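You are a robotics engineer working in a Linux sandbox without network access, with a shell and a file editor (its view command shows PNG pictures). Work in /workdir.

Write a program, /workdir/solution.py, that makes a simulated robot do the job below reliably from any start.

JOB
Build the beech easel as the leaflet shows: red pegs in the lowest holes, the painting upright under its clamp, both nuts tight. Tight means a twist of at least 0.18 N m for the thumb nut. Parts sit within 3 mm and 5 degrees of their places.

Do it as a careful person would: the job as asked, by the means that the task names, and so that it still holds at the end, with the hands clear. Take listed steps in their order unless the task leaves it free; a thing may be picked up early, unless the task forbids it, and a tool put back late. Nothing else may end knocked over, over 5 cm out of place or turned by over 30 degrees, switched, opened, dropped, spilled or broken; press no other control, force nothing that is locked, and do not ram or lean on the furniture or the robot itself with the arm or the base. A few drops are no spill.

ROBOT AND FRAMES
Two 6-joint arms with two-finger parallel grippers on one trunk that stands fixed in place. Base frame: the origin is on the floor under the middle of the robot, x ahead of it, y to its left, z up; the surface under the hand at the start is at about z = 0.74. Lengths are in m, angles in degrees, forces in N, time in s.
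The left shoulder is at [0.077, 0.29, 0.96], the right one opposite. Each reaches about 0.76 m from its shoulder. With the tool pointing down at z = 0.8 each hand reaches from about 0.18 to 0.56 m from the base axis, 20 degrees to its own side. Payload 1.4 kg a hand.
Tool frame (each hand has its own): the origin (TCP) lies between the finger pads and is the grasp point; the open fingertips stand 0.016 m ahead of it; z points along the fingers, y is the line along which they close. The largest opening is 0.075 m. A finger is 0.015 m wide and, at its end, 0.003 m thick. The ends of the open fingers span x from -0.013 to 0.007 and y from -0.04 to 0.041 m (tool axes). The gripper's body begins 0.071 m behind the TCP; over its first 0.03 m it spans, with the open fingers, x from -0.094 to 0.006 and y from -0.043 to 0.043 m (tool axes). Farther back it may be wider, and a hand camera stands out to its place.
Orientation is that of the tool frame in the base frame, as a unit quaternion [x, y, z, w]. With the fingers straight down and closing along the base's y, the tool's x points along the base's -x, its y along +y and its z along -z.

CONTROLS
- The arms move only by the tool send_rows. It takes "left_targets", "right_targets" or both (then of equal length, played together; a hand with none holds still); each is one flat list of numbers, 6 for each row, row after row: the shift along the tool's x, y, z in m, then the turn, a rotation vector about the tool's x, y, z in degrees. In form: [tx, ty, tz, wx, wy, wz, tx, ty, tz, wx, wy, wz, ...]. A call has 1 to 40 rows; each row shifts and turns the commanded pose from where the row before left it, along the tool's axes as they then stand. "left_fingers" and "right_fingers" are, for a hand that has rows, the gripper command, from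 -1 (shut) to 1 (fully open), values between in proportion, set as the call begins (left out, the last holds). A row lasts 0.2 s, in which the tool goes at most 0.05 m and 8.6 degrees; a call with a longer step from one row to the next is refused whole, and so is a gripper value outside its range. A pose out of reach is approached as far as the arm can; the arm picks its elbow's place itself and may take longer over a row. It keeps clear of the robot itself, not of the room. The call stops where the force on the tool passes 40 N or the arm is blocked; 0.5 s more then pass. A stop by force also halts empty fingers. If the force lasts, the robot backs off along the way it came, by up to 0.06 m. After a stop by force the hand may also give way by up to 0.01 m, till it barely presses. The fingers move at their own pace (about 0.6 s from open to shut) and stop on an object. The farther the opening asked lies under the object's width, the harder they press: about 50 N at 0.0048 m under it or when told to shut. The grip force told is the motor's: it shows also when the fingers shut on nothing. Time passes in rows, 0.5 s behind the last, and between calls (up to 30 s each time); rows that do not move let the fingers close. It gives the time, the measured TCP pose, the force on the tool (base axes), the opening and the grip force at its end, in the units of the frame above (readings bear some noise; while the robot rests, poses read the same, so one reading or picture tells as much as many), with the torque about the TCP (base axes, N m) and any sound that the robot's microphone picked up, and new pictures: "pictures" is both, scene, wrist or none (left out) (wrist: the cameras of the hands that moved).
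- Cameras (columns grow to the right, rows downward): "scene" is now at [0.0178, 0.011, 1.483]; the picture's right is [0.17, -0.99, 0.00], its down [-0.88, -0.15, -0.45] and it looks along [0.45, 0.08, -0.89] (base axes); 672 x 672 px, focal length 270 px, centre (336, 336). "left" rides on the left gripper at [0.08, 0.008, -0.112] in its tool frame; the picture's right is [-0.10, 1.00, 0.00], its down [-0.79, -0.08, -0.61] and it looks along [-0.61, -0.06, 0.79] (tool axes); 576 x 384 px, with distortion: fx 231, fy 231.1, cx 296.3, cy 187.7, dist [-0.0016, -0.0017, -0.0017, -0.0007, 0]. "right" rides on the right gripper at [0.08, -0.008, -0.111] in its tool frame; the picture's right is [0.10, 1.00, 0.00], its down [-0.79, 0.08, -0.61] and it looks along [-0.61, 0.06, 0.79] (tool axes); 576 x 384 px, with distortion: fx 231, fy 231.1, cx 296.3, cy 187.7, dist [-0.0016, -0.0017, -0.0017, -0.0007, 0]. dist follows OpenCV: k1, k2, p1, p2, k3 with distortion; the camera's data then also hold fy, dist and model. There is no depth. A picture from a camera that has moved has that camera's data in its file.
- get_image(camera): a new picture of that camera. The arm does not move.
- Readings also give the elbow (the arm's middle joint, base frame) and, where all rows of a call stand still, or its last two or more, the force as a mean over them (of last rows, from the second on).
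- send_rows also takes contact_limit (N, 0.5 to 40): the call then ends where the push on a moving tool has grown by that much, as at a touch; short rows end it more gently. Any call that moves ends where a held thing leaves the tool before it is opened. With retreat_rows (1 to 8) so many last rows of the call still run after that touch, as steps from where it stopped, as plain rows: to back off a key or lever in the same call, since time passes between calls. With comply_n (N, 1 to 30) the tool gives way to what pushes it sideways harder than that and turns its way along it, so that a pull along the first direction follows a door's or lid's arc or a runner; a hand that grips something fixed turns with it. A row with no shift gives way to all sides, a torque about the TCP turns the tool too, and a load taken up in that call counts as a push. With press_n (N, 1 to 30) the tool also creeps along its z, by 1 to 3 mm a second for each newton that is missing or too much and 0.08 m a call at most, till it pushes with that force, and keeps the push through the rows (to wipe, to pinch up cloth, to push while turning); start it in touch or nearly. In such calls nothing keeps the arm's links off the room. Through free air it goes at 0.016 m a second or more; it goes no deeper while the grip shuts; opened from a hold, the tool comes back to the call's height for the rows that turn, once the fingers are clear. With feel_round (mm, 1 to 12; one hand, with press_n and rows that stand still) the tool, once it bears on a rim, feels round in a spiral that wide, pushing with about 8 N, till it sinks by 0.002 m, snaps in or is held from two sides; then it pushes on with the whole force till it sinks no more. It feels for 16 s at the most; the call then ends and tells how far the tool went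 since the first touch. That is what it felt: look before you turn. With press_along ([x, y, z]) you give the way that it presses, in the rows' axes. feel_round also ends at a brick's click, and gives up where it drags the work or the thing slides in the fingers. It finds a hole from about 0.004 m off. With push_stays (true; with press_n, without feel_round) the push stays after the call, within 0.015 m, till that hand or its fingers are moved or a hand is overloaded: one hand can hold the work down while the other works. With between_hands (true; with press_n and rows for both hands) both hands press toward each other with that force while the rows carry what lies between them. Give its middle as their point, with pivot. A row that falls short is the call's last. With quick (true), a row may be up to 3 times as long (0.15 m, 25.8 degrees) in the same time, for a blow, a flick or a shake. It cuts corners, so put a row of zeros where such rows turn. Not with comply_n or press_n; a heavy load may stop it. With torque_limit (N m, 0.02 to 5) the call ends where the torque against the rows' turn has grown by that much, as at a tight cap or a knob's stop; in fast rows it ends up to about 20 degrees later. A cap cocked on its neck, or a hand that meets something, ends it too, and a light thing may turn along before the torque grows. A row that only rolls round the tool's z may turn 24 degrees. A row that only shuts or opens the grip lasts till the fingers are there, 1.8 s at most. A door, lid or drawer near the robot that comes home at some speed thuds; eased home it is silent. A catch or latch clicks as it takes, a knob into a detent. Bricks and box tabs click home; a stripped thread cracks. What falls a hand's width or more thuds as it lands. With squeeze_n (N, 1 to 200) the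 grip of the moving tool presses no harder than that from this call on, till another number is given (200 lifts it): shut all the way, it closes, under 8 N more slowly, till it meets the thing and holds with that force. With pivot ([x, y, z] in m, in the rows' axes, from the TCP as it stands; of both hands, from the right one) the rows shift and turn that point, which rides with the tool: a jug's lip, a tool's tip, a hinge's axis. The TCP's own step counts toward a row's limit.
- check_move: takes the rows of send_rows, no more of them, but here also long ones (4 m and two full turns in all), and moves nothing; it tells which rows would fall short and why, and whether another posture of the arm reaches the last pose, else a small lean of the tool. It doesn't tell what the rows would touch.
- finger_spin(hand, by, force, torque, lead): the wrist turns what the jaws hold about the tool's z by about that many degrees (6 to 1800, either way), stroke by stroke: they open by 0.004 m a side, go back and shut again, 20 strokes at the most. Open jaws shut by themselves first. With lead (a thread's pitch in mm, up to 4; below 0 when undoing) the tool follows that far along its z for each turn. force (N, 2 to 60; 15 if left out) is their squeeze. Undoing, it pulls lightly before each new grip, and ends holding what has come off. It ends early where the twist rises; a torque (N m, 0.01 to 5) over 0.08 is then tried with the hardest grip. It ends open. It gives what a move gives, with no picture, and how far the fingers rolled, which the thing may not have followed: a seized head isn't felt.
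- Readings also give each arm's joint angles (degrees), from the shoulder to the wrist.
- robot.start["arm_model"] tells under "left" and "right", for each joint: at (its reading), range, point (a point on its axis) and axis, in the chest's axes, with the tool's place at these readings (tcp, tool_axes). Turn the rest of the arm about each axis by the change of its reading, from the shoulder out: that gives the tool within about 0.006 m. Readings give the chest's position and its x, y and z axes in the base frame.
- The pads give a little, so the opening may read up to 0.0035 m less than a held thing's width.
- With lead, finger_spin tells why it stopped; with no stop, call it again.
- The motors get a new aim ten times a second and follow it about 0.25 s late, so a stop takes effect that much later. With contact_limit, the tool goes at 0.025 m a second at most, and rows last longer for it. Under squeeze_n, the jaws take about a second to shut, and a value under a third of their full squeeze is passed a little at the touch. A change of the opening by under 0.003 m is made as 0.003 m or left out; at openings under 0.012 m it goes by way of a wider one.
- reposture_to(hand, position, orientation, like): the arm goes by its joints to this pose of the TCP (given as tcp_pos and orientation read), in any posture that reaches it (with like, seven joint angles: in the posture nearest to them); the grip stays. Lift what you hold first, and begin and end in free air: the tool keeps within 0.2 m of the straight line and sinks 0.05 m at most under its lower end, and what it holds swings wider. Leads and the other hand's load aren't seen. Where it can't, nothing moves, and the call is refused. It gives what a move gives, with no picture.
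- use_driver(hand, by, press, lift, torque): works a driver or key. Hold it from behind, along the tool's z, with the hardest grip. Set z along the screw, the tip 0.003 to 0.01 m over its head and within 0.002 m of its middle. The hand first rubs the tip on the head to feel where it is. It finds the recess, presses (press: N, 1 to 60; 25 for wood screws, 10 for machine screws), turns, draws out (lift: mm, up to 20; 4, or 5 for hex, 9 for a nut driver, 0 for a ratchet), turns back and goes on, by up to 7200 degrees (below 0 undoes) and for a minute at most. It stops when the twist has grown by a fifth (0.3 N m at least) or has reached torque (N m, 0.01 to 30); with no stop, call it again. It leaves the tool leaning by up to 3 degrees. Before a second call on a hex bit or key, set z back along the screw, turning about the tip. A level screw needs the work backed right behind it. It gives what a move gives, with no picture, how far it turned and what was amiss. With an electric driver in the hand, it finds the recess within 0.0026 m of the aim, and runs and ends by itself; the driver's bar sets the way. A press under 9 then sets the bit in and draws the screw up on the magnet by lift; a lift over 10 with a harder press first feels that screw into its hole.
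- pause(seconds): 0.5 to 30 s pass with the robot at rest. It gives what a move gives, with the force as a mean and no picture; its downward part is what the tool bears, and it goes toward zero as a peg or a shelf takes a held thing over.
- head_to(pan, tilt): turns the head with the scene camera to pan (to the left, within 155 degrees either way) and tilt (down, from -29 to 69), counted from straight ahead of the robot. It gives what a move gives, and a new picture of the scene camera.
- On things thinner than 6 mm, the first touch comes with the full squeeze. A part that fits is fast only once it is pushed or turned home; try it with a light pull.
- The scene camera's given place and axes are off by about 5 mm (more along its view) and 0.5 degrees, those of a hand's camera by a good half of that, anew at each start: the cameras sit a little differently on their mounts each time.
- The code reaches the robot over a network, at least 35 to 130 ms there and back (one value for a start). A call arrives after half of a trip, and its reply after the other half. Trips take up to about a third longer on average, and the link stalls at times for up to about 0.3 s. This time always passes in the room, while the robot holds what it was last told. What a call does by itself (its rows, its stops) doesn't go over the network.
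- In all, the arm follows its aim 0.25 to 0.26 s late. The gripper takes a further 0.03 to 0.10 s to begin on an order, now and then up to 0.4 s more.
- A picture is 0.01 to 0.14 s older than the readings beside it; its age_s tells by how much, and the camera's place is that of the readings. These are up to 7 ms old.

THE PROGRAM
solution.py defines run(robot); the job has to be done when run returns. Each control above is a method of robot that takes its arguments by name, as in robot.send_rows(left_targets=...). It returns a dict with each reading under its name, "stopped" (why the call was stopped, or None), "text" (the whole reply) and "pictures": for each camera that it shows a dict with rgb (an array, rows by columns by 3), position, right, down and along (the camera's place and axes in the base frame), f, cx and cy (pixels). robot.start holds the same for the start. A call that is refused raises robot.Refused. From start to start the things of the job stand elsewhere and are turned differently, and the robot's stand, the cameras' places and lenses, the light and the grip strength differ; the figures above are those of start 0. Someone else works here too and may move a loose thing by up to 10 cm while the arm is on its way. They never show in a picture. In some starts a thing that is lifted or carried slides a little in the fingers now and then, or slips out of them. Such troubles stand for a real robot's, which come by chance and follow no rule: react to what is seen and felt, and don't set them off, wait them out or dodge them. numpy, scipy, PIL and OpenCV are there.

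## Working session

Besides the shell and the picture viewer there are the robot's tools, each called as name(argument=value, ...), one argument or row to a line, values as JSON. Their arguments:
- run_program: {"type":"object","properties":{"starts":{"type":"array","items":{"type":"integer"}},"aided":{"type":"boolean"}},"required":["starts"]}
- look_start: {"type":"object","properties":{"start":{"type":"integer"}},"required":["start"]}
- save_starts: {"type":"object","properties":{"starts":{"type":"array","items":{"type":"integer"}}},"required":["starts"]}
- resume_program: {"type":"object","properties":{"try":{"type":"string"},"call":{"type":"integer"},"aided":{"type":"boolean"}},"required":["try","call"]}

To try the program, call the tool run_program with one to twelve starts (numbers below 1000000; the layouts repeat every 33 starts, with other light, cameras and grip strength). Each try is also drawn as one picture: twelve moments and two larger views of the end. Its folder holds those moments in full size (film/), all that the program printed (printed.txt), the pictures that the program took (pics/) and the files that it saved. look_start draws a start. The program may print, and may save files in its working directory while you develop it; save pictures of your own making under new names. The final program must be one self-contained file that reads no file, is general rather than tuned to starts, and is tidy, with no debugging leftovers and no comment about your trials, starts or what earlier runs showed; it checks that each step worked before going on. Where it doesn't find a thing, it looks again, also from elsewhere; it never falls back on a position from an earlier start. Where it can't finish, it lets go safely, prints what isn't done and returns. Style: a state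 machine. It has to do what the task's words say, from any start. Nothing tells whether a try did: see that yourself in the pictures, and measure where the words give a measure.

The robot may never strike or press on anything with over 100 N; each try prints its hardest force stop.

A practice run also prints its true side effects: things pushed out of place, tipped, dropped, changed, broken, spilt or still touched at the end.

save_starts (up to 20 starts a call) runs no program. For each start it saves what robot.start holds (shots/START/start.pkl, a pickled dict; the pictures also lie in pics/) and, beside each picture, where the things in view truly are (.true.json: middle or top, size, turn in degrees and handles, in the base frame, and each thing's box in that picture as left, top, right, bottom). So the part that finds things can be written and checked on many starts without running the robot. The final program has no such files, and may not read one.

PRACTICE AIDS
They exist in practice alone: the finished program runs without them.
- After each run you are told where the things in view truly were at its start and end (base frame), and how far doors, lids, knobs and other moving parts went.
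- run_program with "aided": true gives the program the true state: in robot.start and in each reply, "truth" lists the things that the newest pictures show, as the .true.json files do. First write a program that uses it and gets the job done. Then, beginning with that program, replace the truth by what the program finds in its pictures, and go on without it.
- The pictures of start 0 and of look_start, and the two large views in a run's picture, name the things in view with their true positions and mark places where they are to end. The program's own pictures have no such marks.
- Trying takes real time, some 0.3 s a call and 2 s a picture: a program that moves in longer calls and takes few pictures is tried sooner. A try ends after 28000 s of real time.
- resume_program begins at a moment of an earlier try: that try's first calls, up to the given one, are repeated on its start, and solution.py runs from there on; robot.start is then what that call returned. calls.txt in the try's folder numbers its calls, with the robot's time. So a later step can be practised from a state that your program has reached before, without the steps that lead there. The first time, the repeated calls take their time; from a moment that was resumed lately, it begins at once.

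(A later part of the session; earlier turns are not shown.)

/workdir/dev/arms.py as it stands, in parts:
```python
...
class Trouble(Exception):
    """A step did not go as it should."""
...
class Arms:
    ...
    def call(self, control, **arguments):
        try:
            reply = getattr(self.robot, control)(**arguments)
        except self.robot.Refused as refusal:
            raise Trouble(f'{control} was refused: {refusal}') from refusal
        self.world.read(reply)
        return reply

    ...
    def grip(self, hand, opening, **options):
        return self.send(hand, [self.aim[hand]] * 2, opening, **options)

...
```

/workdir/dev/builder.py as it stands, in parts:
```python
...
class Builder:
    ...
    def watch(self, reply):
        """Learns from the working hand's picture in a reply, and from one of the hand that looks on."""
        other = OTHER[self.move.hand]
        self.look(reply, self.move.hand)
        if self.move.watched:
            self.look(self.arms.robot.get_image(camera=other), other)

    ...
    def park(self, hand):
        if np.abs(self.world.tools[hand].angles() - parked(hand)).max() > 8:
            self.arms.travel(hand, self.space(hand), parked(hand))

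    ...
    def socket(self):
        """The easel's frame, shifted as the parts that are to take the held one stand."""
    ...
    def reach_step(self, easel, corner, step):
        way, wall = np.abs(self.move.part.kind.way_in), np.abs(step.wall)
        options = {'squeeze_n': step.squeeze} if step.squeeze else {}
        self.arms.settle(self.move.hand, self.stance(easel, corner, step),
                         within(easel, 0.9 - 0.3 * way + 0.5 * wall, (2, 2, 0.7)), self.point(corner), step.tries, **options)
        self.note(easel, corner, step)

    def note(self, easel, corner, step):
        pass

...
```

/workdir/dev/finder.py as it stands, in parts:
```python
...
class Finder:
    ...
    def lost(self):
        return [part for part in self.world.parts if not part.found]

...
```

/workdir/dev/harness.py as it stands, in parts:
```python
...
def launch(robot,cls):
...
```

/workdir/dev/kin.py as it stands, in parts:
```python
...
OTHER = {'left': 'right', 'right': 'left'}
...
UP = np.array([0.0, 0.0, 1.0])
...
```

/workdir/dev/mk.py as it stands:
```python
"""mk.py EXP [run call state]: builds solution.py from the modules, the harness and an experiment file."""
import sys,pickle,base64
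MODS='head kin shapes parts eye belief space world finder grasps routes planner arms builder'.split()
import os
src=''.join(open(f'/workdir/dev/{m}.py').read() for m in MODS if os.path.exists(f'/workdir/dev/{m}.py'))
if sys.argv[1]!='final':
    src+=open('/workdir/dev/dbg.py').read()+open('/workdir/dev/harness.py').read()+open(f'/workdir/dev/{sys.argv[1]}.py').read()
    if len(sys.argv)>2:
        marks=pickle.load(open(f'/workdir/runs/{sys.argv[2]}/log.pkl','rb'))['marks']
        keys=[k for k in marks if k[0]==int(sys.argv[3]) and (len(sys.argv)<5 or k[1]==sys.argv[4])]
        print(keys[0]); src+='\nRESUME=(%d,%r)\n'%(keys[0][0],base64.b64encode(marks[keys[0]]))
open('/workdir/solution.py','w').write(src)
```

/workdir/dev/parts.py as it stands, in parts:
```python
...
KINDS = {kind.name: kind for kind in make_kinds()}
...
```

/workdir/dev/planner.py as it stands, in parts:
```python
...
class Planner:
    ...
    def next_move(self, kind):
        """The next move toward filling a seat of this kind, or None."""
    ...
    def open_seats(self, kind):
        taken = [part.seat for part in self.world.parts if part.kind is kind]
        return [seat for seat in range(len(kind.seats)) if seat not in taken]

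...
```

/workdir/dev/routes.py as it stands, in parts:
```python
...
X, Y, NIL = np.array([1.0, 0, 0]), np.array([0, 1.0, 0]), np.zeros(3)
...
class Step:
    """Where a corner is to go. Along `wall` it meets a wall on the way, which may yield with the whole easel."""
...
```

```bash
cd /workdir/dev; cat builder.py
```

```text
# ---------------------------------------------------------------- the job, as a state machine

class Builder:
    """Each state is a method that does one step and gives the next state."""

    def __init__(self, robot):
        self.world = World(robot.start)
        self.arms, self.planner, self.finder = Arms(robot, self.world), Planner(self.world), Finder(self.world)
        self.start, self.move, self.state, self.troubles = robot.start, None, self.survey, 0
        self.route, self.engaged, self.repeats = [], False, 0

    def run(self):
        while self.state:
            self.step()

    def step(self):
        try:
            self.state = self.state()
        except Trouble as trouble:
            print(f'Trouble: {trouble}.')
            self.troubles += 1
            self.state = self.recover if self.troubles < 12 else None

    # -------- helpers

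    def look(self, reply, camera):
        """Learns from the picture in a reply, and notes the loose parts that are not where they were."""
        picture = Picture(reply['pictures'][camera])
        support = self.world.look(picture, camera)
        doubtful = [part for part, share in support.items() if part.loose() and share < 0.4]
        if doubtful:
            self.finder.check(picture, camera, doubtful)
        return picture

    def watch(self, reply):
        """Learns from the working hand's picture in a reply, and from one of the hand that looks on."""
        other = OTHER[self.move.hand]
        self.look(reply, self.move.hand)
        if self.move.watched:
            self.look(self.arms.robot.get_image(camera=other), other)

    def scan(self, reply, camera):
        """Looks, and tries to find the lost parts in the same picture."""
        picture = self.look(reply, camera)
        if camera == 'scene':
            self.finder.check(picture, camera, [part for part in self.world.parts if part.loose()], strict=True)
        while self.finder.lost() and self.finder.find(picture, camera, overturned=self.planner.site is not None):
            self.world.look(picture, camera)
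        return picture

    def overview(self):
        for hand in HANDS:
            self.park(hand)
        reply = self.arms.call('head_to', pan=0, tilt=58)
        self.world.aim_head(Picture(reply['pictures']['scene']))
        return self.scan(reply, 'scene')

    def space(self, hand, opening=None):
        world, held = self.world, self.world.held(hand)
        load = carried(held.local(), part_balls(held.kind)) if held else None
        other, its = whole_arm(OTHER[hand], world.tools[OTHER[hand]].angles()), world.held(OTHER[hand])
        obstacles = self.planner.obstacles().add_part(its.kind, its.pose()) if its else self.planner.obstacles()
        return Space(hand, opening or world.opening[hand], obstacles, load, other)

    def park(self, hand):
        if np.abs(self.world.tools[hand].angles() - parked(hand)).max() > 8:
            self.arms.travel(hand, self.space(hand), parked(hand))

    def reach(self, hand, pose, stand_off, opening=None):
        """Travels to the first of some steps back from a pose that is free and within reach."""
        space, tool = self.space(hand, opening), self.world.tools[hand]
        q = ik(hand, np.array([back(pose) for back in stand_off] + [pose]))
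        good = joint_margin(q - tool.offset()) > 2
        good[good] = space.clearance(q[good]) > 0.012
        return self.arms.travel(hand, space, q[good.argmax() if good.any() else -1], opening=opening, pictures='wrist')

    # -------- states

    def survey(self):
        for hand in HANDS:
            self.world.fit(Picture(self.start['pictures'][hand]), hand, [self.world.tools[hand]]).accept()
            self.arms.rebase(hand)
        self.start = None
        self.finder.map_table(self.overview())
        return self.search if self.finder.lost() else self.settle_site

    def settle_site(self):
        if not self.planner.choose_site():
            raise Trouble('there is no place within reach to build the easel')
        return self.choose

    def search(self):
        """Looks for the lost parts from the head, then from the hands, nearest to where they were last first."""
        if self.planner.site is not None:
            self.overview()
        views = [(hand, q) for hand in HANDS for q in lookouts(hand)]
        while self.finder.lost() and views:
            last = self.finder.lost()[0].nominal[:3, 3] * [1, 1, 0]
            hand, q = views.pop(int(np.argmin([norm(fk(*view)[:3, 3] - last) for view in views])))
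            self.park(OTHER[hand])
            if self.space(hand).clearance(q[None])[0] > 0.02:
                self.scan(self.arms.travel(hand, self.space(hand), q, pictures='wrist'), hand)
        if self.finder.lost():
            raise Trouble(f'the {self.finder.lost()[0].kind.name} is not to be seen')
        if self.planner.site is None:
            self.finder.map_table(self.overview())
            return self.settle_site
        return self.choose

    def choose(self):
        kind = next((kind for kind in KINDS.values() if self.planner.open_seats(kind)), None)
        if kind is None:
            return None
        if self.finder.lost():
            return self.search
        self.move = self.planner.next_move(kind)
        if self.move is None:
            raise Trouble(f'no way to take the {kind.name}')
        self.park(OTHER[self.move.hand])
        return self.approach

    def approach(self):
        """Brings the open hand over the part; plans anew if the part is not as expected."""
        move, hand, part = self.move, self.move.hand, self.move.part
        opening, planned = float(min(move.grasp.width + move.slack[0], FULL_OPENING)), part.pose()
        reply = self.reach(hand, self.planner.ways(planned, move.grasp)[0],
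                           [lambda T: shift(z=0.04) @ T @ shift(z=-0.01), lambda T: shift(z=0.02) @ T], opening)
        for close in (False, True):
            if close:
                reply = self.arms.glide(hand, self.planner.ways(part.pose(), move.grasp)[0], pictures='wrist')
            picture = self.look(reply, hand)
            if part.found:
                self.finder.check(picture, hand, [part], strict=not close)
            if self.finder.lost():
                self.scan(reply, hand)
            distance, angle = gap(part.pose() @ move.grasp.poses, planned @ move.grasp.poses)
            if self.finder.lost() or distance > 0.03 or angle > 8:
                return self.choose
        return self.take

    def take(self):
        move, hand, part = self.move, self.move.hand, self.move.part
        move.origin = part.pose()
        tool, grip = self.world.tools[hand], move.origin @ move.grasp.poses
        self.arms.glide(hand, grip @ shift(z=-move.grasp.overlap - 0.004), grip, stride=0.008)
        self.arms.settle(hand, grip, within(grip, (1.5, 1.5, 1.0), 1.5))
        error = twist(grip, tool.pose()) * [1, 0, 1, 0, 1, 0]
        self.arms.grip(hand, 0.0, squeeze_n=part.kind.squeeze)
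        if not -0.004 < self.world.opening[hand] - move.grasp.width < 0.002:
            raise Trouble(f'the {part.kind.name} is not between the fingers')
        doubt = spread((1.2, 0.3, 1.2), (0.7, 2.0, 0.5))
        part.fix(tool, inv(move.grasp.poses @ twisted(error)), doubt, np.zeros(3))
        self.look(self.arms.glide(hand, shift(z=Planner.LIFT) @ tool.pose(), pictures='wrist'), hand)
        return self.lay if move.seat is None or part is self.world.sill else self.offer

    def target(self):
        move = self.move
        return move.target if move.seat is None else self.planner.easel() @ move.target

    def holding_at(self, pose):
        """The tool's pose that puts the held part at a pose."""
        return pose @ inv(self.move.part.local())

    def lay(self):
        move, hand, part = self.move, self.move.hand, self.move.part
        self.look(self.reach(hand, self.holding_at(shift(z=0.02) @ self.target()), [lambda T: shift(z=0.015) @ T]), hand)
        self.arms.glide(hand, *[self.holding_at(shift(z=z) @ self.target()) for z in (0.01, -0.002)], stride=0.006, learn=False)
        T = part.pose()
        level = at(T[:3, 3] * [1, 1, 0]) @ rz(heading((T @ inv(self.target()))[:3, 0])) @ at(self.target()[:3, 3] * [-1, -1, 0]) @ self.target()
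        if move.seat is None:
            part.lay(level, on_table(1.5, 1.5))
        else:
            part.lay(level @ inv(move.target), on_table(1.5, 1.5))
            part.seat = move.seat
        return self.release

    def socket(self):
        """The easel's frame, shifted as the parts that are to take the held one stand."""
        move, easel = self.move, self.planner.easel()
        kind, seat = move.part.kind, move.part.kind.seats[move.seat]
        point = apply(seat, kind.mouth - kind.way_in * kind.entry * (len(self.route) > 0))
        places = [apply(part.pose() @ inv(part.nominal), point) for part in self.world.parts
                  if part.kind.name == kind.taker and (len(kind.seats) == 1 or part.seat == move.seat)]
        return at(np.mean(places, 0) - apply(easel, point)) @ easel if places else easel

    def stance(self, easel, corner, step):
        """The tool's pose for a step of a route."""
        corner = apply(self.move.part.kind.seats[self.move.seat], corner * MM)
        tilt = about(corner, twisted(np.r_[NIL, np.radians(step.tilt)]))
        return self.holding_at(easel @ at(np.array(step.offset) * MM) @ tilt @ self.move.target)

    def point(self, corner):
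        """Where a corner of the held part is."""
        move = self.move
        return apply(move.part.pose() @ inv(move.target) @ move.part.kind.seats[move.seat], corner * MM)

    def offset(self, easel, corner):
        """How far a corner of the held part is from its place (mm)."""
        return apply(inv(easel @ self.move.part.kind.seats[self.move.seat]), self.point(corner)) / MM - corner

    def height(self):
        """How far the held part still has to go in (mm)."""
        kind = self.move.part.kind
        return (-self.offset(self.socket(), kind.mouths / MM) @ kind.way_in).max()

    def reach_step(self, easel, corner, step):
        way, wall = np.abs(self.move.part.kind.way_in), np.abs(step.wall)
        options = {'squeeze_n': step.squeeze} if step.squeeze else {}
        self.arms.settle(self.move.hand, self.stance(easel, corner, step),
                         within(easel, 0.9 - 0.3 * way + 0.5 * wall, (2, 2, 0.7)), self.point(corner), step.tries, **options)
        self.note(easel, corner, step)

    def note(self, easel, corner, step):
        pass

    def offer(self):
        """Chooses a route that the arm can follow and brings the part to its beginning."""
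        move, hand, kind = self.move, self.move.hand, self.move.part.kind
        tool, easel, routes, costs = self.world.tools[hand], self.planner.easel(), routes_of(kind.name, move.seat), []
        space = Space(hand, self.world.opening[hand], self.planner.obstacles())
        for k, route in enumerate(routes):
            poses = np.array([self.stance(easel, stage.corner, step) for stage in route for step in stage.steps])
            cost = reach_cost(hand, poses, tool.offset())
            if np.isfinite(cost):
                cost += room_cost(space.clearance(ik(hand, poses)).min() + 0.003)
            lever = norm(self.point(route[0].corner) - tool.pose()[:3, 3])
            costs.append(min(cost, 50) + 3 * move.tried.count(k) + lever / 0.004)
        move.tried.append(int(np.argmin(costs)))
        self.route, self.engaged, self.repeats = list(routes[move.tried[-1]]), False, 0
        back = [at(-easel[:3, :3] @ kind.way_in * distance) for distance in (0.025, 0.012, 0.004)]
        if len(move.tried) > 1:
            return self.align
        if kind.name == 'painting':
            back = [at(easel[:3, :3] @ [0, -0.022, 0.02])] + back
        first = self.stance(easel, self.route[0].corner, self.route[0].steps[0])
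        self.look(self.reach(hand, first, [lambda T, step=step: step @ T for step in back]), hand)
        return self.look_on

    def look_on(self):
        """Brings the free hand's camera to where it sees the joint from a second side."""
        move, hand, other, kind = self.move, self.move.hand, OTHER[self.move.hand], self.move.part.kind
        easel, seated = self.planner.easel(), self.holding_at(self.target())
        poses = [self.stance(easel, stage.corner, stage.steps[0]) for route in routes_of(kind.name, move.seat) for stage in route]
        poses += [self.world.tools[hand].pose(), seated, seated @ shift(z=-0.04), at(-easel[:3, :3] @ kind.way_in * kind.entry / 2) @ seated]
        busy = np.vstack([whole_arm(hand, q) for q in ik(hand, np.array(poses)) if np.isfinite(q).all()])
        busy = busy[np.unique(np.round(busy / 0.02), axis=0, return_index=True)[1]]
        points = apply(easel @ kind.seats[move.seat], kind.mouths - kind.way_in * (kind.entry + 0.003))
        goal = self.planner.vantage(other, points, busy)
        if goal is not None:
            self.look(self.arms.travel(other, self.space(other), goal, pictures='wrist'), other)
            move.watched = True
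        return self.align

    def align(self):
        hand, kind, stage = self.move.hand, self.move.part.kind, self.route[0]
        self.arms.rebase(hand)
        easel = self.socket()
        above = at(-easel[:3, :3] @ kind.way_in * (0 if self.engaged else 0.004)) @ self.stance(easel, stage.corner, stage.steps[0])
        self.watch(self.arms.glide(hand, above, stride=0.004, swing=1.5, pictures='wrist'))
        return self.insert

    def insert(self):
        hand, stage, start = self.move.hand, self.route[0], self.socket()
        easel, learned = start, self.arms.learned[hand].copy()
        for step in stage.steps:
            self.reach_step(easel, stage.corner, step)
            beyond = np.clip(self.offset(easel, stage.corner) * step.wall - 0.5, -1.5, 8)
            easel = easel @ at(beyond * step.wall * MM)
        self.arms.learned[hand] = learned
        self.world.jolt(easel[:3, 3] - start[:3, 3])
        self.watch(self.arms.grip(hand, 0.0, squeeze_n=self.move.part.kind.squeeze, pictures='wrist'))
        self.note(self.socket(), stage.corner, None)
        if self.height() < stage.below:
            self.route, self.engaged, self.repeats = self.route[1:], True, 0
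            return self.align if self.route else self.slide
        self.repeats += 1
        return self.align if self.engaged and self.repeats < 5 else self.withdraw

    def slide(self):
        """Takes a part down the uprights a short stretch at a time, and eases it back where it binds."""
        hand, kind, before = self.move.hand, self.move.part.kind, self.height()
        if before < 22:
            return self.seat
        easel, mouth = self.socket(), kind.mouth / MM
        stretch = 12 if kind.entry / MM - before < 45 or before < 45 or self.repeats else 22
        here, goal = [Step(-kind.way_in * height) for height in (before + 3 * (self.repeats > 0), before - stretch)]
        self.reach_step(easel, mouth, here)
        reply = self.arms.glide(hand, self.stance(easel, mouth, goal), stride=0.004, learn=False, pictures='wrist')
        self.world.jolt(NIL)
        self.watch(reply)
        self.note(self.socket(), mouth, None)
        self.repeats = 0 if self.height() < before - 0.5 * stretch else self.repeats + 1
        if self.repeats > 5:
            raise Trouble(f'the {kind.name} binds')
        return self.slide

    def seat(self):
        """Takes the entered part the rest of the way."""
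        move, hand, part = self.move, self.move.hand, self.move.part
        mouth = part.kind.mouth / MM
        for push in (1.0, 2.5, 4.0):
            easel = self.socket()
            reply = self.arms.lean(hand, self.stance(easel, mouth, Step(NIL)), self.point(mouth),
                                   easel[:3, :3] @ part.kind.way_in * push, pictures='wrist')
            self.world.jolt(NIL)
            self.watch(reply)
            self.note(self.socket(), mouth, None)
            if self.height() < 1.8:
                part.fix(self.world.sill, move.target, part.kind.play, apply(move.target, part.kind.mouth))
                part.seat = move.seat
                return self.release
        raise Trouble(f'the {part.kind.name} does not go home')

    def withdraw(self):
        hand, kind, easel = self.move.hand, self.move.part.kind, self.socket()
        rise = kind.entry + 0.01 - self.height() * MM
        self.arms.glide(hand, at(-easel[:3, :3] @ kind.way_in * rise) @ self.world.tools[hand].pose(), stride=0.004, learn=False)
        if len(self.move.tried) >= 6:
            raise Trouble(f'the {kind.name} does not go in')
        return self.offer

    def release(self):
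        move, hand = self.move, self.move.hand
        tool = self.world.tools[hand]
        self.arms.grip(hand, float(min(move.grasp.width + move.slack[1], FULL_OPENING)))
        self.look(self.arms.glide(hand, tool.pose() @ shift(z=-move.grasp.overlap - 0.008), stride=0.01, pictures='wrist'), hand)
        return self.choose

    def recover(self):
        """Frees the hand after trouble: a part that is still held is laid back where it came from."""
        move = self.move
        if move is None:
            return self.search
        hand, part = move.hand, move.part
        tool = self.world.tools[hand]
        self.arms.rebase(hand)
        if self.world.held(hand) and self.world.opening[hand] > move.grasp.width - 0.004:
            if move.tried and self.engaged:
                part.fix(self.world.sill, move.target, part.kind.play, apply(move.target, part.kind.mouth))
                part.seat = move.seat
                return self.release
            self.planner.failed.append((hand, move.origin @ move.grasp.poses))
            self.look(self.arms.glide(hand, shift(z=0.015) @ tool.pose(), pictures='wrist'), hand)
            move.target, move.seat, move.slack = move.origin, None, (move.slack[0],) * 2
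            return self.lay
        if self.world.held(hand):
            part.lay(part.pose(), on_table(20, 20))
            part.found = False
        elif part.seat is None:
            self.planner.failed.append((hand, part.pose() @ move.grasp.poses))
        self.arms.grip(hand, float(min(move.grasp.width + move.slack[0], FULL_OPENING)))
        if self.space(hand).clearance(tool.angles()[None])[0] < 0.008:
            self.arms.glide(hand, tool.pose() @ shift(z=-0.03))
        self.move = None
        return self.search


def run(robot):
    Builder(robot).run()
```

```bash
cd /workdir/dev; cat harness.py dbg.py e1.py e8.py show.sh view.py t_plan.py
```

```text
import pickle,copyreg,os,time,zlib,traceback,base64,io
np.set_printoptions(precision=2,suppress=True,linewidth=200)
def _kind(n): return KINDS[n]
class _P(pickle.Pickler):
    def persistent_id(s,o):
        if isinstance(o,Kind): return ('k',o.name)
        if isinstance(o,Proxy): return ('r',)
        if isinstance(o,dict) and 'pictures' in o: return ('n',None)
        if isinstance(o,type) and globals().get(o.__name__) is o: return ('c',o.__name__)
        if type(o).__name__=='method': return ('m',o.__name__)
    def reducer_override(s,o):
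        t=type(o)
        if globals().get(t.__name__) is t and not isinstance(o,type) and t.__module__==Kind.__module__ and hasattr(o,'__dict__'):
            return object.__new__,(t,),o.__dict__
        return NotImplemented
class _U(pickle.Unpickler):
    robot=None
    def persistent_load(s,p):
        return KINDS[p[1]] if p[0]=='k' else s.robot if p[0]=='r' else globals().get(p[1],Dev) if p[0]=='c' else p[1]
def freeze(b):
    f=io.BytesIO(); _P(f).dump(b); return zlib.compress(f.getvalue(),1)
def thaw(data,robot=None):
    u=_U(io.BytesIO(zlib.decompress(data))); u.robot=robot; b=u.load()
    if isinstance(getattr(b,'state',None),str): b.state=getattr(b,b.state,b.state)
    return b
def pack(p):
    p=dict(p); p['rgb']=cv2.imencode('.png',np.ascontiguousarray(p['rgb'][:,:,:3]))[1]; return p
def unpack(p):
    p=dict(p); p['rgb']=cv2.imdecode(p['rgb'],1); return p
class Proxy:
    def __init__(s,robot,n=0): s.r,s.n,s.start,s.Refused,s.log,s.last,s.truth=robot,n,robot.start,robot.Refused,[],robot.start,robot.start.get('truth')
    def __getattr__(s,name):
        def f(**kw):
            s.n+=1
            try: r=getattr(s.r,name)(**kw)
            except s.Refused as e:
                print('  REFUSED',name,e); raise
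            if 'time_s' in r and 'left_wrist_force' in r: s.last=r
            if r.get('truth'): s.truth=r['truth']
            s.log.append((s.n,name,kw,{k:v for k,v in r.items() if k!='pictures'}))
            x=extra(r)
            if x: print('  #%d'%s.n,x)
            return r
        return f
def extra(r):
    return ' | '.join(l for l in r['text'].split('\n') if l and not l.startswith(('stops so far','time_s','left_','right_','left joints','right joints','chest','head pan','picture','truth')))[:600]
def vec(t): return '%s mm %s deg'%((t[:3]*1000).round(1),np.degrees(t[3:]).round(1))
def truth_errors(w,truth):
    out=[]
    for p in w.parts:
        c=[t for t in truth if NAME.get(t['name'])==p.kind.name]
        if p.found and c:
            t=min(c,key=lambda t:norm(p.middle()-t['centre'])); d=(p.middle()-t['centre'])*1000
            out.append((p,d,t))
    return out
class Dev(Builder):
    STOP=None; TROUBLES=99; MAXCALLS=900; MAXTIME=1200
    def run(self):
        R=self.arms.robot; n0,t0=R.n,time.time(); self.marks={}; LOOKS.clear(); marks={}
        try:
            while self.state:
                m=self.move
                print('#%d %.0fs %s %s'%(R.n,R.last['time_s'],self.state.__name__,'' if m is None or self.state.__name__=='choose' else '%s %s seat %s'%(m.part.kind.name,m.hand,m.seat)))
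                marks[R.n,self.state.__name__]=freeze(self)
                if self.STOP and self.STOP(): break
                if R.n-n0>self.MAXCALLS or time.time()-t0>self.MAXTIME or len(marks)>600: print('CAP'); break
                self.step()
                if self.troubles>self.TROUBLES: break
        except Exception: traceback.print_exc(file=__import__('sys').stdout)
        pickle.dump(dict(marks=marks,log=R.log,looks=LOOKS),open('log.pkl','wb'))
    def look(self,reply,camera,*a,**k):
        R=self.arms.robot
        if KEEP: LOOKS.append((R.n,camera,freeze(self),pack(reply['pictures'][camera]),reply.get('truth')))
        pic=super().look(reply,camera,*a,**k); m=self.move; s=LAST[0]
        e=''
        if m and reply.get('truth'):
            E={p:d for p,d,t in truth_errors(self.world,reply['truth'])}; w=self.world
            if m.part in E and w.sill in E and w.sill.seat is not None and m.part is not w.sill: e='err %s sill %s'%(((E[m.part]-E[w.sill])@w.sill.pose()[:3,:3]).round(1),E[w.sill].round(0))
        print('  %s#%d'%('look' if not m or camera==m.hand else 'eye2',R.n),' '.join('%s:%.2f'%(p.kind.name[:4],v) for p,v in s.items() if v<0.4 or m and p is m.part),e)
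        return pic
    def note(self,easel,corner,step):
        m=self.move; R=self.arms.robot; t=np.degrees(Rotation.from_matrix((inv(easel)@m.part.pose()@inv(m.target))[:3,:3]).as_rotvec())
        f=lambda v:' '.join('%.1f'%x for x in v).replace('.0','')
        print('   #%d r%d'%(R.n,m.tried[-1]),(f(step.offset)+' / '+f(step.tilt)) if step else 'SEEN h=%.1f'%self.height(),' at',f(self.offset(easel,corner)),'/',f(t),' F',' '.join('%.0f'%x for x in easel[:3,:3].T@R.last[m.hand+'_wrist_force']))
_settle=Arms.settle
def settle(self,hand,pose,tolerance,point=None,*a,**k):
    t=self.world.tools[hand]; p=pose[:3,3] if point is None else point; out=[]; f=self.follow
    def err(): return (tolerance@twist(SAME,inv(at(p))@pose@inv(t.pose())@at(p)))
    out.append(err()); n=self.robot.n
    def g(*a,**kk): r=f(*a,**kk); out.append(err()); return r
    self.follow=g
    try: r=_settle(self,hand,pose,tolerance,point,*a,**k)
    finally: del self.follow
    if point is None: print('  settle',' '.join('%.1f'%norm(e) for e in out),out[-1].round(1))
    return r
Arms.settle=settle
LOOKS=[]; KEEP=True
_wl=World.look
def wlook(self,picture,camera):
    s=_wl(self,picture,camera); LAST[:]=[s]; return s
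World.look=wlook; LAST=[{}]
_find=Finder.find
def find(self,picture,camera,overturned):
    lost=self.lost(); r=_find(self,picture,camera,overturned)
    print('  find',camera,' '.join('%s%s'%(p.kind.name[:4],':%.2f%s'%(p.quality,'' if len(lost)>6 else '@%s up%s'%(p.middle()[:2],np.array(upward_axis(p.pose()),int))) if p.found else ':LOST') for p in lost))
    return r
Finder.find=find
RESUME=None
def launch(robot,cls):
    if RESUME:
        n,data=RESUME; b=thaw(base64.b64decode(data),Proxy(robot,n)); b.__class__=cls; b.state=getattr(b,b.state.__name__)
        b.troubles=0; b.__dict__.setdefault('route',[])
        if not hasattr(b,'finder'):
            b.finder=Finder(b.world); b.world.table=np.minimum(np.minimum(MAP[...,0]-0.245,0.7-MAP[...,0]),0.56-np.abs(MAP[...,1]))
        for k,v in getattr(cls,'NEW',{}).items(): b.__dict__.setdefault(k,v)
    else: b=cls(Proxy(robot))
    b.run()
NAME={'easel sill':'sill','easel foot':'foot','dipper rail':'dipper rail','dipper cup':'cup','easel upright':'upright','ledge peg':'peg','easel ledge':'ledge','small canvas painting':'painting','canvas clamp':'clamp','head rail':'head rail','thumb nut':'nut'}
def true_poses(truth):
    out=[]
    for t in truth:
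        if t['name'] in NAME:
            k=KINDS[NAME[t['name']]]; R=rz(t['yaw'])@k.rest
            out.append((k,at(np.array(t['centre'])-R[:3,:3]@k.shape.middle)@R))
    return out
def from_truth(world,truth,noise=0):
    rng=np.random.default_rng(1)
    for k,T in true_poses(truth):
        p=next(p for p in world.parts if p.kind is k and not p.found)
        if noise: T=shift(*rng.normal(0,noise*MM,2))@about(T[:3,3],rz(rng.normal(0,noise/2)))@T
        p.lay(T,on_table(max(noise,0.5),max(noise/2,0.5) if k.name not in('nut','cup') else 0.01))
def overlay(fit,z=2,box=None):
    pic,E=fit.picture,fit.final
    x0,y0,x1,y1=box or (0,0,pic.width,pic.height)
    im=cv2.resize((255*(pic.rgb[y0:y1,x0:x1,::-1]/255)**0.8).astype(np.uint8),None,fx=z,fy=z,interpolation=cv2.INTER_CUBIC)
    t,s=E.match(np.zeros(len(E.pixel)),1.0)
    for p,w in zip(E.pixel-[x0,y0],s):
        cv2.circle(im,tuple((((p+0.5)*z-0.5)*16).astype(int)),14,(0,255,0) if w>0.3 else (0,0,255),-1,cv2.LINE_AA,4)
    return im
class E(Dev):
    TROUBLES=0
    def STOP(self): return self.move and self.move.part.kind.name=='nut' and self.state.__name__=='insert'
def run(robot): launch(robot,E)
class E(Dev):
    def tell(self,r,what):
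        T=r.get('truth') or []; h=self.move.hand
        print(what,'#%d %.0fs'%(self.arms.robot.n,r['time_s']),'tcp',r[h+'_tcp_pos'],'q',r[h+'_joint angles'][-1],'open',r[h+'_opening'],'F',r[h+'_wrist_force'],r[h+'_wrist_torque'])
        print('     ',[(t['name'][-4:],t['centre'],t['yaw'],t.get('tilt')) for t in T if t['name'] in('easel sill','head rail') or t['name']=='thumb nut' and t['centre'][2]>0.8])
    def insert(self):
        hand=self.move.hand; easel=self.socket(); c=NIL
        self.reach_step(easel,c,Step(12*UP,tries=4))
        r=self.arms.grip(hand,0.0,pictures='wrist'); self.watch(r); self.tell(r,'above'); self.note(self.socket(),c,None)
        for z in (7,4):
            self.reach_step(self.socket(),c,Step(z*UP,tries=1))
            r=self.arms.grip(hand,0.0,pictures='wrist'); self.watch(r); self.tell(r,'down'); self.note(self.socket(),c,None)
        for by in (90,360,720,720):
            r=self.arms.call('finger_spin',hand=hand,by=by,force=15,torque=0.25,lead=1.5); self.tell(r,'spin')
            r=self.arms.robot.get_image(camera=OTHER[hand]); print('     ',[(t['name'][-4:],t['centre'],t['yaw'],t.get('tilt')) for t in r['truth'] if t['name'] in('easel sill','head rail') or t['name']=='thumb nut' and t['centre'][2]>0.8])
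        return None
def run(robot): launch(robot,E)
#!/bin/bash
# show.sh RUN FROM [N]
awk -v n=$2 '{ if (!f && match($0,/^#[0-9]+/) && substr($0,2,RLENGTH-1)+0>=n) f=1 } f' /workdir/runs/$1/printed.txt | grep -v -E "^#.*(choose|take|release|approach|align|insert| seat .* seat)" | sed -e 's/ pain:0\.[0-9]*//' | cut -c1-170 | head -${3:-100}
import os; os.environ['MODS']=' '.join(m for m in 'head kin shapes parts eye belief space world finder grasps routes planner arms builder dbg harness'.split() if os.path.exists(f'/workdir/dev/{m}.py'))
from lib import *
from crop import sheet
import sys
_R={}
def RUN(r):
    if r not in _R: _R[r]=pickle.load(open(f'/workdir/runs/{r}/log.pkl','rb'))
    return _R[r]
def looked(r,n,k=0):
    n,cam,st,pic,truth=[l for l in RUN(r)['looks'] if l[0]==n][k]
    return thaw(st),cam,unpack(pic),truth
def mark(r,n): return thaw([v for k,v in RUN(r)['marks'].items() if k[0]==n][-1])
def show(r,n,z=2,box=None,k=0,raw=False):
    b,cam,pic,truth=looked(r,n,k); w=b.world; P=Picture(pic)
    if raw:
        x0,y0,x1,y1=box or (0,0,P.width,P.height)
        return cv2.resize((255*(P.rgb[y0:y1,x0:x1,::-1]/255)**0.8).astype(np.uint8),None,fx=z,fy=z,interpolation=cv2.INTER_CUBIC)
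    w.look(P,cam); w.belief.covariance=w.belief.covariance*1e-6; f=w.fit(P,cam,[p for p in w.parts if p.found]); return overlay(f,z,box)
if __name__=='__main__':
    r=sys.argv[1]; raw='raw' in sys.argv; ns=[int(a) for a in sys.argv[2:] if a.isdigit()]
    zoom='zoom' in sys.argv
    sheet([show(r,n,*( (3,(180,60,420,260)) if zoom else (1.4 if len(ns)>1 else 2,None)),raw=raw) for n in ns],min(len(ns),2))
import os; os.environ['MODS']='head kin shapes parts eye belief space world grasps planner dbg'
from lib import *
import time,sys,lay,pickle
os.chdir('/workdir')
TAB=pickle.load(open('dev/tables.pkl','rb'))
def setup(s):
    st=pickle.load(open(f'shots/{s}/start.pkl','rb'))
    w=World(st); truth=lay.things(s); from_truth(w,truth)
    x0,x1,y0,y1=TAB[s]
    w.table=np.array([[x0,y0],[x0+0.68,y1]])
    lf=[t for t in truth if t['name']=='leaflet']
    c,yaw=(lf[0]['centre'],lf[0]['yaw']) if lf else ([max(x0+0.55,0.72),-0.06,0],-90)
    w.furniture.add(shift(c[0],c[1],TABLE_Z)@rz(yaw),np.array([[[-0.21,0.21],[-0.097,0.097],[0,0.09]],[[-0.21,0.21],[-0.045,0.097],[0.09,0.18]],[[-0.21,0.21],[0.007,0.097],[0.18,0.265]]]),'leaflet')
    return w
def dry(s,verbose=False):
    w=setup(s); P=Planner(w); t=time.time()
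    for p in w.parts:
        if not p.found: p.lay(shift(0.3,-0.55)@resting(p.kind,upward_axis(p.kind.rest)),on_table(1,1))
    ok=P.choose_site(); ts=time.time()-t
    if not ok: print(s,'NO SITE'); return
    log=[]
    for kind in KINDS.values():
        while P.open_seats(kind):
            t=time.time(); m=P.next_move(kind); dt=time.time()-t
            if m is None: log.append('FAIL %s'%kind.name); 
            if m is None or len(log)>30:
                p=next(p for p in w.parts if p.kind is kind and p.loose()); seat=P.open_seats(kind)[0]
                log[-1]+=str(p.middle()[:2].round(2))
                p.fix(None,P.site@kind.seats[seat],on_table(1,1)); p.seat=seat; continue
            if m.seat is None: m.part.lay(m.target,on_table(1,1)); log.append('(%s %s)'%(m.part.kind.name[:4],m.hand[0]))
            else:
                m.part.fix(None,P.easel()@m.target,on_table(1,1)); m.part.seat=m.seat; log.append('%s %s'%(kind.name[:4],m.hand[0]))
                if kind.name=='sill': w.sill.fix(None,P.site,on_table(1,1))
            if dt>3: log[-1]+='[%.0fs]'%dt
    print(s,'site',P.site[:2,3].round(2),heading(P.site[:3,1]).round(),'%.0fs'%ts,len(log),', '.join(log),flush=True)
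if __name__=='__main__':
    for s in map(int,sys.argv[1:]): dry(s)
```

```bash
cd /workdir; cat > dev/e9.py <<'EOF'
class E(Dev):
    TROUBLES=0
    def choose(self):
        kind = next((KINDS[k] for k in ('head rail','nut','cup') if self.planner.open_seats(KINDS[k])), None)
        if kind is None: return None
        if self.finder.lost(): return self.search
        self.move = self.planner.next_move(kind)
        if self.move is None: raise Trouble('no way')
        self.park(OTHER[self.move.hand])
        return self.approach
    def tell(self,r,what):
        h=self.move.hand
        print(what,'#%d %.0fs'%(self.arms.robot.n,r['time_s']),'tcp',r[h+'_tcp_pos'],'q',r[h+'_joint angles'][-1],'open',r[h+'_opening'],'F',r[h+'_wrist_force'],r[h+'_wrist_torque'])
        T=self.arms.robot.get_image(camera=OTHER[h])['truth']
        print('     ',[(t['name'][-4:],t['centre'],t['yaw'],t.get('tilt')) for t in T if t['name'] in('easel sill','head rail') or t['name']=='thumb nut' and t['centre'][2]>0.8])
    def insert(self):
        if self.move.part.kind.name!='nut': return super().insert()
        hand=self.move.hand; easel=self.socket(); c=NIL
        self.reach_step(easel,c,Step(12*UP,tries=4))
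        r=self.arms.grip(hand,0.0,pictures='wrist'); self.watch(r); self.tell(r,'above'); self.note(self.socket(),c,None)
        self.reach_step(self.socket(),c,Step(11.5*UP,tries=2))
        for z in (8,6):
            self.reach_step(self.socket(),c,Step(z*UP,tries=1))
            r=self.arms.grip(hand,0.0,pictures='wrist'); self.watch(r); self.tell(r,'down'); self.note(self.socket(),c,None)
        for by in (180,360,720,1800):
            r=self.arms.call('finger_spin',hand=hand,by=by,force=15,torque=0.25,lead=1.5); self.tell(r,'spin')
            if r['stopped']: break
        return None
def run(robot): launch(robot,E)
EOF
python3 dev/mk.py e9 031_start0 290 choose
```

```text
(290, 'choose')
```

resume_program(
  try="031_start0",
  call=290,
  aided=true,
)

```text
start 0: the program ran to its end; ended at 974 s after 60 calls; force stops 0; side effects: ea nut0 is still touched; picture: runs/034_start0/film.png
truly, at the start (base frame, m): easel sill middle [0.465, -0.088, 0.754], turned 79.0 degrees; easel foot middle [0.364, 0.382, 0.754], turned -140.0 degrees; easel foot middle [0.373, -0.097, 0.754], turned -171.0 degrees; dipper rail middle [0.264, -0.058, 0.754], turned -69.0 degrees; dipper cup middle [0.3, -0.282, 0.757], turned -91.0 degrees; easel upright middle [0.495, 0.245, 0.752], turned -91.0 degrees; ledge peg middle [0.3, 0.157, 0.748], turned -100.0 degrees; easel upright middle [0.496, 0.285, 0.752], turned -90.0 degrees; ledge peg middle [0.343, 0.198, 0.748], turned -107.0 degrees; easel ledge middle [0.613, -0.152, 0.751], turned 174.0 degrees; small canvas painting middle [0.595, 0.383, 0.79], turned -51.0 degrees; canvas clamp middle [0.425, -0.281, 0.751], turned -1.0 degrees; head rail middle [0.471, 0.126, 0.746], turned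 130.0 degrees; thumb nut middle [0.552, -0.073, 0.749], turned -55.0 degrees; thumb nut middle [0.545, -0.253, 0.749], turned -137.0 degrees
truly, at the end (base frame, m): easel sill middle [0.295, 0.156, 0.754], turned 103.0 degrees; easel foot middle [0.359, 0.114, 0.754], turned 103.0 degrees; easel foot middle [0.334, 0.223, 0.754], turned 103.0 degrees; dipper rail middle [0.428, 0.187, 0.757], turned 103.0 degrees; dipper cup middle [0.3, -0.282, 0.757], turned -91.0 degrees; easel upright middle [0.317, 0.219, 0.868], turned -77.0 degrees; ledge peg middle [0.395, 0.021, 0.748], turned -140.0 degrees; easel upright middle [0.344, 0.109, 0.869], turned -78.0 degrees; ledge peg middle [0.319, 0.021, 0.748], turned 120.0 degrees; easel ledge middle [0.613, -0.152, 0.751], turned 174.0 degrees; small canvas painting middle [0.595, 0.383, 0.79], turned -51.0 degrees; canvas clamp middle [0.425, -0.281, 0.751], turned -1.0 degrees; head rail middle [0.331, 0.164, 0.974], turned 105.0 degrees; thumb nut middle [0.345, 0.109, 0.995], turned 178.0 degrees; thumb nut middle [0.545, -0.253, 0.749], turned -137.0 degrees
s take nut left seat 0
  settle 1.8 1.4 [ 0.1 -0.2 -1.3 -0.1  0.3  0.1]
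  look#329 nut:0.82 err [-3.2  0.3 -1. ] sill [ 6. -0.  0.]
#329 872s offer nut left seat 0
  look#330 nut:0.81 err [-1.3 -0.4 -0.2] sill [ 6. -0.  0.]
#330 877s look_on nut left seat 0
  eye2#331 pain:0.31 nut:0.42 err [-0.8 -0.4  0.3] sill [ 6. -0.  0.]
#331 886s align nut left seat 0
  look#333 nut:0.65 err [-0.3  0.2 -0.1] sill [ 6. -0.  0.]
  #334 taken
  eye2#334 pain:0.30 nut:0.32 err [-0.1  0.3  0.4] sill [ 6. -0.  0.]
#334 890s insert nut left seat 0
   #335 r0 0 0 12 / 0 0 0  at -0.1 -0.2 13.3 / -0.1 -0.1 0  F 1 0 -0
  look#336 nut:0.67 err [-1.1 -0.2  0.4] sill [ 6. -0.  0.]
  #337 taken
  eye2#337 pain:0.30 nut:0.31 err [-0.9 -0.1  0.8] sill [ 6. -0.  0.]
above #337 894s tcp [0.3447, 0.119, 1.0119] q -26.4 open 0.0267 F [-0.5, 0.9, -0.5] [0.0, -0.01, 0.01]
  #338 taken
      [('sill', [0.307, 0.168, 0.754], 91.0, 0), ('rail', [0.343, 0.169, 0.974], 90.0, 0), (' nut', [0.345, 0.112, 1.003], -28.0, 1)]
   #338 r0 SEEN h=13.7  at -0.2 -0.3 13.7 / -0 -0.1 -0  F 1 0 -1
   #340 r0 0 0 11.5 / 0 0 0  at 0.3 0.3 10 / 0.2 -0.2 -0  F 1 1 -2
   #341 r0 0 0 8 / 0 0 0  at -0.2 -0.2 9.7 / 0.1 -0.2 -0  F -1 -0 -0
  look#342 nut:0.68 err [-0.9  0.   0.6] sill [ 6. -0.  0.]
  #343 taken
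  eye2#343 pain:0.36 nut:0.35 err [-0.9  0.   0.7] sill [ 6. -0.  0.]
down #343 900s tcp [0.3447, 0.1192, 1.008] q -26.4 open 0.0267 F [0.6, -0.2, 0.2] [0.0, 0.0, -0.01]
  #344 taken
      [('sill', [0.307, 0.168, 0.754], 91.0, 0), ('rail', [0.343, 0.169, 0.974], 90.0, 0), (' nut', [0.345, 0.112, 0.999], -28.0, 1)]
   #344 r0 SEEN h=9.6  at -0.2 -0.1 9.6 / 0.2 -0.1 -0  F -0 -1 0
   #345 r0 0 0 6 / 0 0 0  at 0.5 1.2 5.4 / 0.6 -0.3 -0  F -1 -1 2
  look#346 nut:0.62 err [-0.7  0.4  0.9] sill [ 6. -0.  0.]
  #347 taken
  eye2#347 pain:0.36 nut:0.34 err [-0.1  0.7  1.1] sill [ 6. -1.  0.]
down #347 904s tcp [0.3433, 0.1198, 1.0041] q -26.4 open 0.0267 F [0.7, -0.7, 0.7] [0.08, 0.04, 0.01]
  #348 taken
      [('sill', [0.307, 0.168, 0.754], 91.0, 0), ('rail', [0.344, 0.169, 0.974], 91.0, 0), (' nut', [0.344, 0.113, 0.995], -28.0, 0)]
   #348 r0 SEEN h=6.0  at 1.5 1.5 6 / 0.7 -0.3 -0.2  F -1 -1 1
  #349 fingers rolled: 134.0 | strokes: 3 | stopped: the grip shut on nothing
spin #349 974s tcp [0.3374, 0.1386, 1.0066] q -43.2 open 0.0 F [0.0, 0.2, 0.8] [0.02, 0.0, -0.01]
  #350 taken
      [('sill', [0.295, 0.156, 0.754], 103.0, 0), ('rail', [0.331, 0.164, 0.974], 105.0, 1), (' nut', [0.345, 0.109, 0.995], 178.0, 1)]
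```

View /workdir/runs/034_start0/film.png

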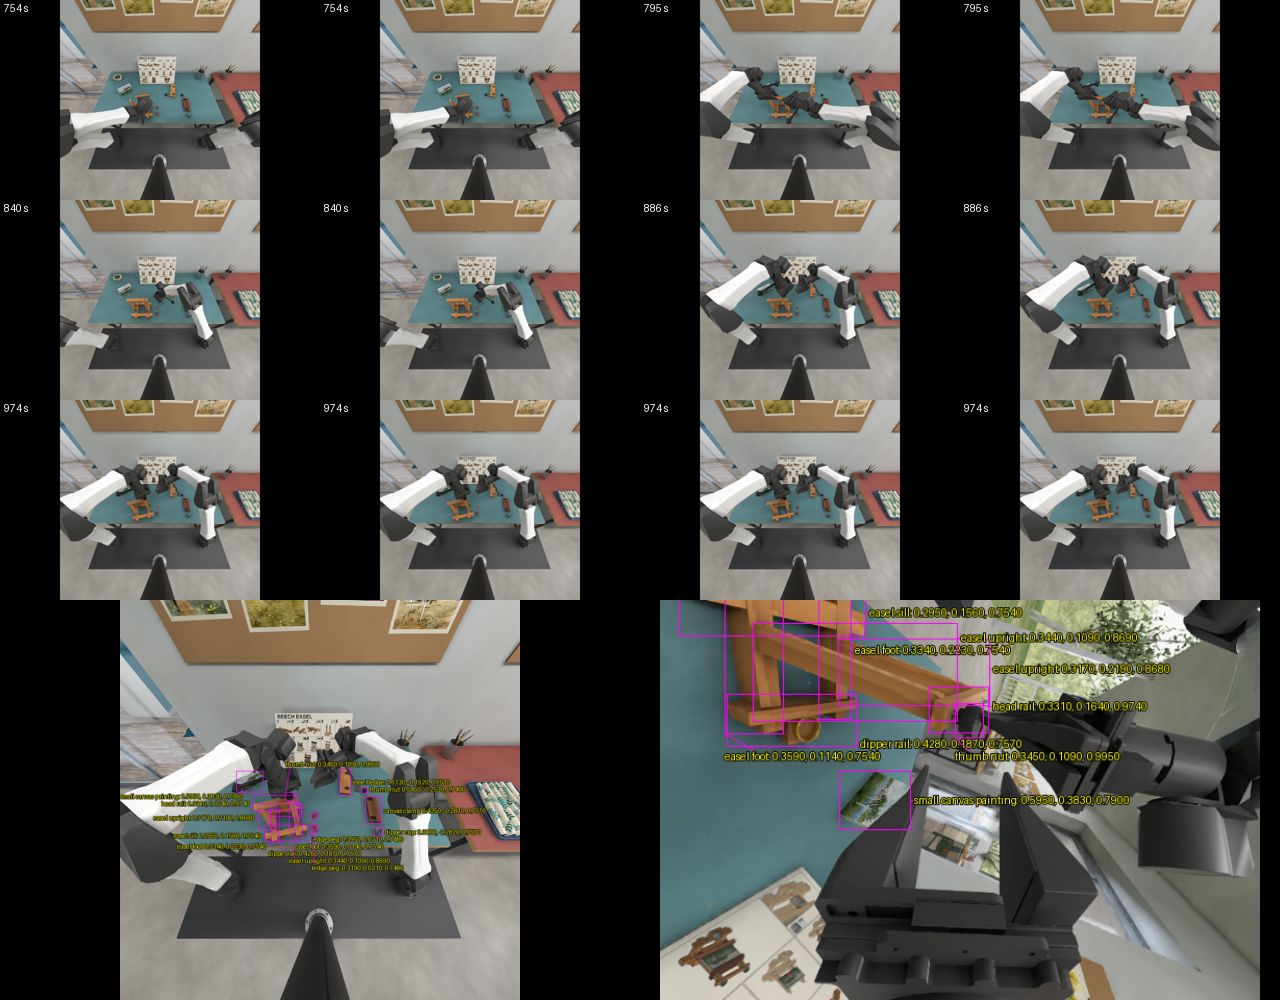

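```bash
cd /workdir; head -60 runs/034_start0/printed.txt | cut -c1-170; ls runs/034_start0 runs/034_start0/pics | head -40; python3 - <<'EOF'
import pickle
L=pickle.load(open('/workdir/runs/034_start0/log.pkl','rb'))['log']
for n,name,kw,r in L:
    if name=='finger_spin': print(r['text'])
EOF
```

```text
#290 756s choose 
#290 756s approach head rail left seat 0
  look#292 head:0.97 err [-2.6 -1.2 -0.4] sill [6. 0. 0.]
  look#293 head:0.95 err [-2.6 -1.2 -0.4] sill [6. 0. 0.]
#293 770s take head rail left seat 0
  settle 1.0 [-0.7 -0.4  0.5 -0.  -0.2  0. ]
  look#296 head:0.88 err [-3.1 -1.5  0.1] sill [6. 0. 0.]
#296 775s offer head rail left seat 0
  look#297 head:0.88 err [-0.4  0.4  0.8] sill [6. 0. 0.]
#297 780s look_on head rail left seat 0
  eye2#299 head:0.60 err [-0.4 -0.2  1.2] sill [6. 0. 0.]
#299 791s align head rail left seat 0
  look#301 head:0.90 err [-1.  -0.1  0.5] sill [6. 0. 0.]
  #302 taken
  eye2#302 head:0.57 err [-1.2 -0.2  0.3] sill [6. 0. 0.]
#302 795s insert head rail left seat 0
   #304 r0 -0 -0 24.3 / 0 0 0  at 0.1 -0.3 24.2 / -0.2 -2 -0  F -1 1 -1
   #305 r0 -0 -0 13.8 / 0 0 0  at -0.3 -0.6 13.9 / 0 -0 -0.1  F 1 1 -1
  look#306 head:0.87 err [-0.7 -0.   1. ] sill [ 6. -0.  0.]
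  #307 taken
  eye2#307 head:0.57 err [-0.9 -0.3  0.8] sill [6. 0. 0.]
   #307 r0 SEEN h=14.6  at -0.3 -0.1 14.5 / 0.1 -0 -0.2  F 1 0 0
#307 803s slide head rail left seat 0
#307 803s seat head rail left seat 0
  look#308 head:0.62 err [-0.6 -0.1  0.9] sill [ 6. -0.  0.]
  #309 taken
  eye2#309 head:0.60 err [-0.7 -0.4  0.8] sill [ 6. -0.  0.]
   #309 r0 SEEN h=0.4  at 0.2 0.2 0.4 / 0.2 0 0.1  F 0 -0 1
#309 806s release head rail left seat 0
  look#311 head:0.83 err [-0.2 -0.4  0.2] sill [ 6. -0.  0.]
#311 810s choose 
#312 818s approach nut right seat None
  look#313 nut:0.85 err [-4.2  1.1 -0.3] sill [ 6. -0.  0.]
  look#314 nut:0.81 err [-4.2  1.1 -0.3] sill [ 6. -0.  0.]
#314 827s take nut right seat None
  settle 0.8 [-0.6 -0.4 -0.3  0.1  0.1 -0.1]
  look#317 nut:0.84 err [-4.   1.  -0.1] sill [ 6. -0.  0.]
#317 832s lay nut right seat None
  look#318 nut:0.88 err [-2.2  1.2 -1. ] sill [ 6. -0.  0.]
#319 840s release nut right seat None
  look#321 nut:0.84 err [-3.5  1.5  0.3] sill [ 6. -0.  0.]
#321 843s choose 
#322 851s approach nut left seat 0
  look#324 nut:0.76 err [-3.2  1.2  0.2] sill [ 6. -0.  0.]
  look#325 nut:0.71 err [-3.   1.2  0.2] sill [ 6. -0.  0.]
#325 865s take nut left seat 0
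  settle 1.8 1.4 [ 0.1 -0.2 -1.3 -0.1  0.3  0.1]
  look#329 nut:0.82 err [-3.2  0.3 -1. ] sill [ 6. -0.  0.]
#329 872s offer nut left seat 0
  look#330 nut:0.81 err [-1.3 -0.4 -0.2] sill [ 6. -0.  0.]
#330 877s look_on nut left seat 0
  eye2#331 pain:0.31 nut:0.42 err [-0.8 -0.4  0.3] sill [ 6. -0.  0.]
#331 886s align nut left seat 0
  look#333 nut:0.65 err [-0.3  0.2 -0.1] sill [ 6. -0.  0.]
  #334 taken
  eye2#334 pain:0.30 nut:0.32 err [-0.1  0.3  0.4] sill [ 6. -0.  0.]
#334 890s insert nut left seat 0
   #335 r0 0 0 12 / 0 0 0  at -0.1 -0.2 13.3 / -0.1 -0.1 0  F 1 0 -0
  look#336 nut:0.67 err [-1.1 -0.2  0.4] sill [ 6. -0.  0.]
  #337 taken
runs/034_start0:
calls.txt
film
film.png
log.pkl
pics
printed.txt
solution.py

runs/034_start0/pics:
339_left.json
339_left.png
341_left.json
341_left.png
342_left.json
342_left.png
345_left.json
345_left.png
346_left.json
346_left.png
348_right.json
348_right.png
350_left.json
350_left.png
352_right.json
352_right.png
356_left.json
356_left.png
357_right.json
357_right.png
358_left.json
358_left.png
359_right.json
359_right.png
361_left.json
361_left.png
363_right.json
363_right.png
364_right.json
364_right.png
time_s: 974.2
left_tcp_pos: [0.3374, 0.1386, 1.0066]
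left_orientation: [0.601, 0.787, -0.074, 0.116]
left_wrist_force: [0.0, 0.2, 0.8]
left_mean force: [0.38, -0.03, 0.95]
left_wrist_torque: [0.02, 0.0, -0.01]
left_opening: 0.0
left_grasp_force: 38.3
left_joint angles: [30.4, 6.5, 0.0, 90.7, 70.4, 80.1, -43.2]
left_elbow: [0.1031, 0.275, 1.222]
right_tcp_pos: [0.3786, 0.0132, 1.0298]
right_orientation: [-0.194, 0.789, 0.58, -0.058]
right_wrist_force: [1.0, -0.2, 0.7]
right_mean force: [0.71, -0.04, 0.13]
right_wrist_torque: [-0.03, -0.02, 0.01]
right_opening: 0.0445
right_grasp_force: 0.1
right_joint angles: [23.8, 37.9, 0.0, 67.4, 62.5, 19.1, 4.6]
right_elbow: [0.227, -0.2269, 1.168]
chest position: [-0.0, 0.0001, 0.96]
chest axes: [[1.0, 0.0, 0.0], [0.0, 1.0, 0.0], [0.0, 0.0, 1.0]]
head pan, tilt: [0.0, 58.1]
fingers rolled: 134.0
strokes: 3
stopped: the grip shut on nothing
```

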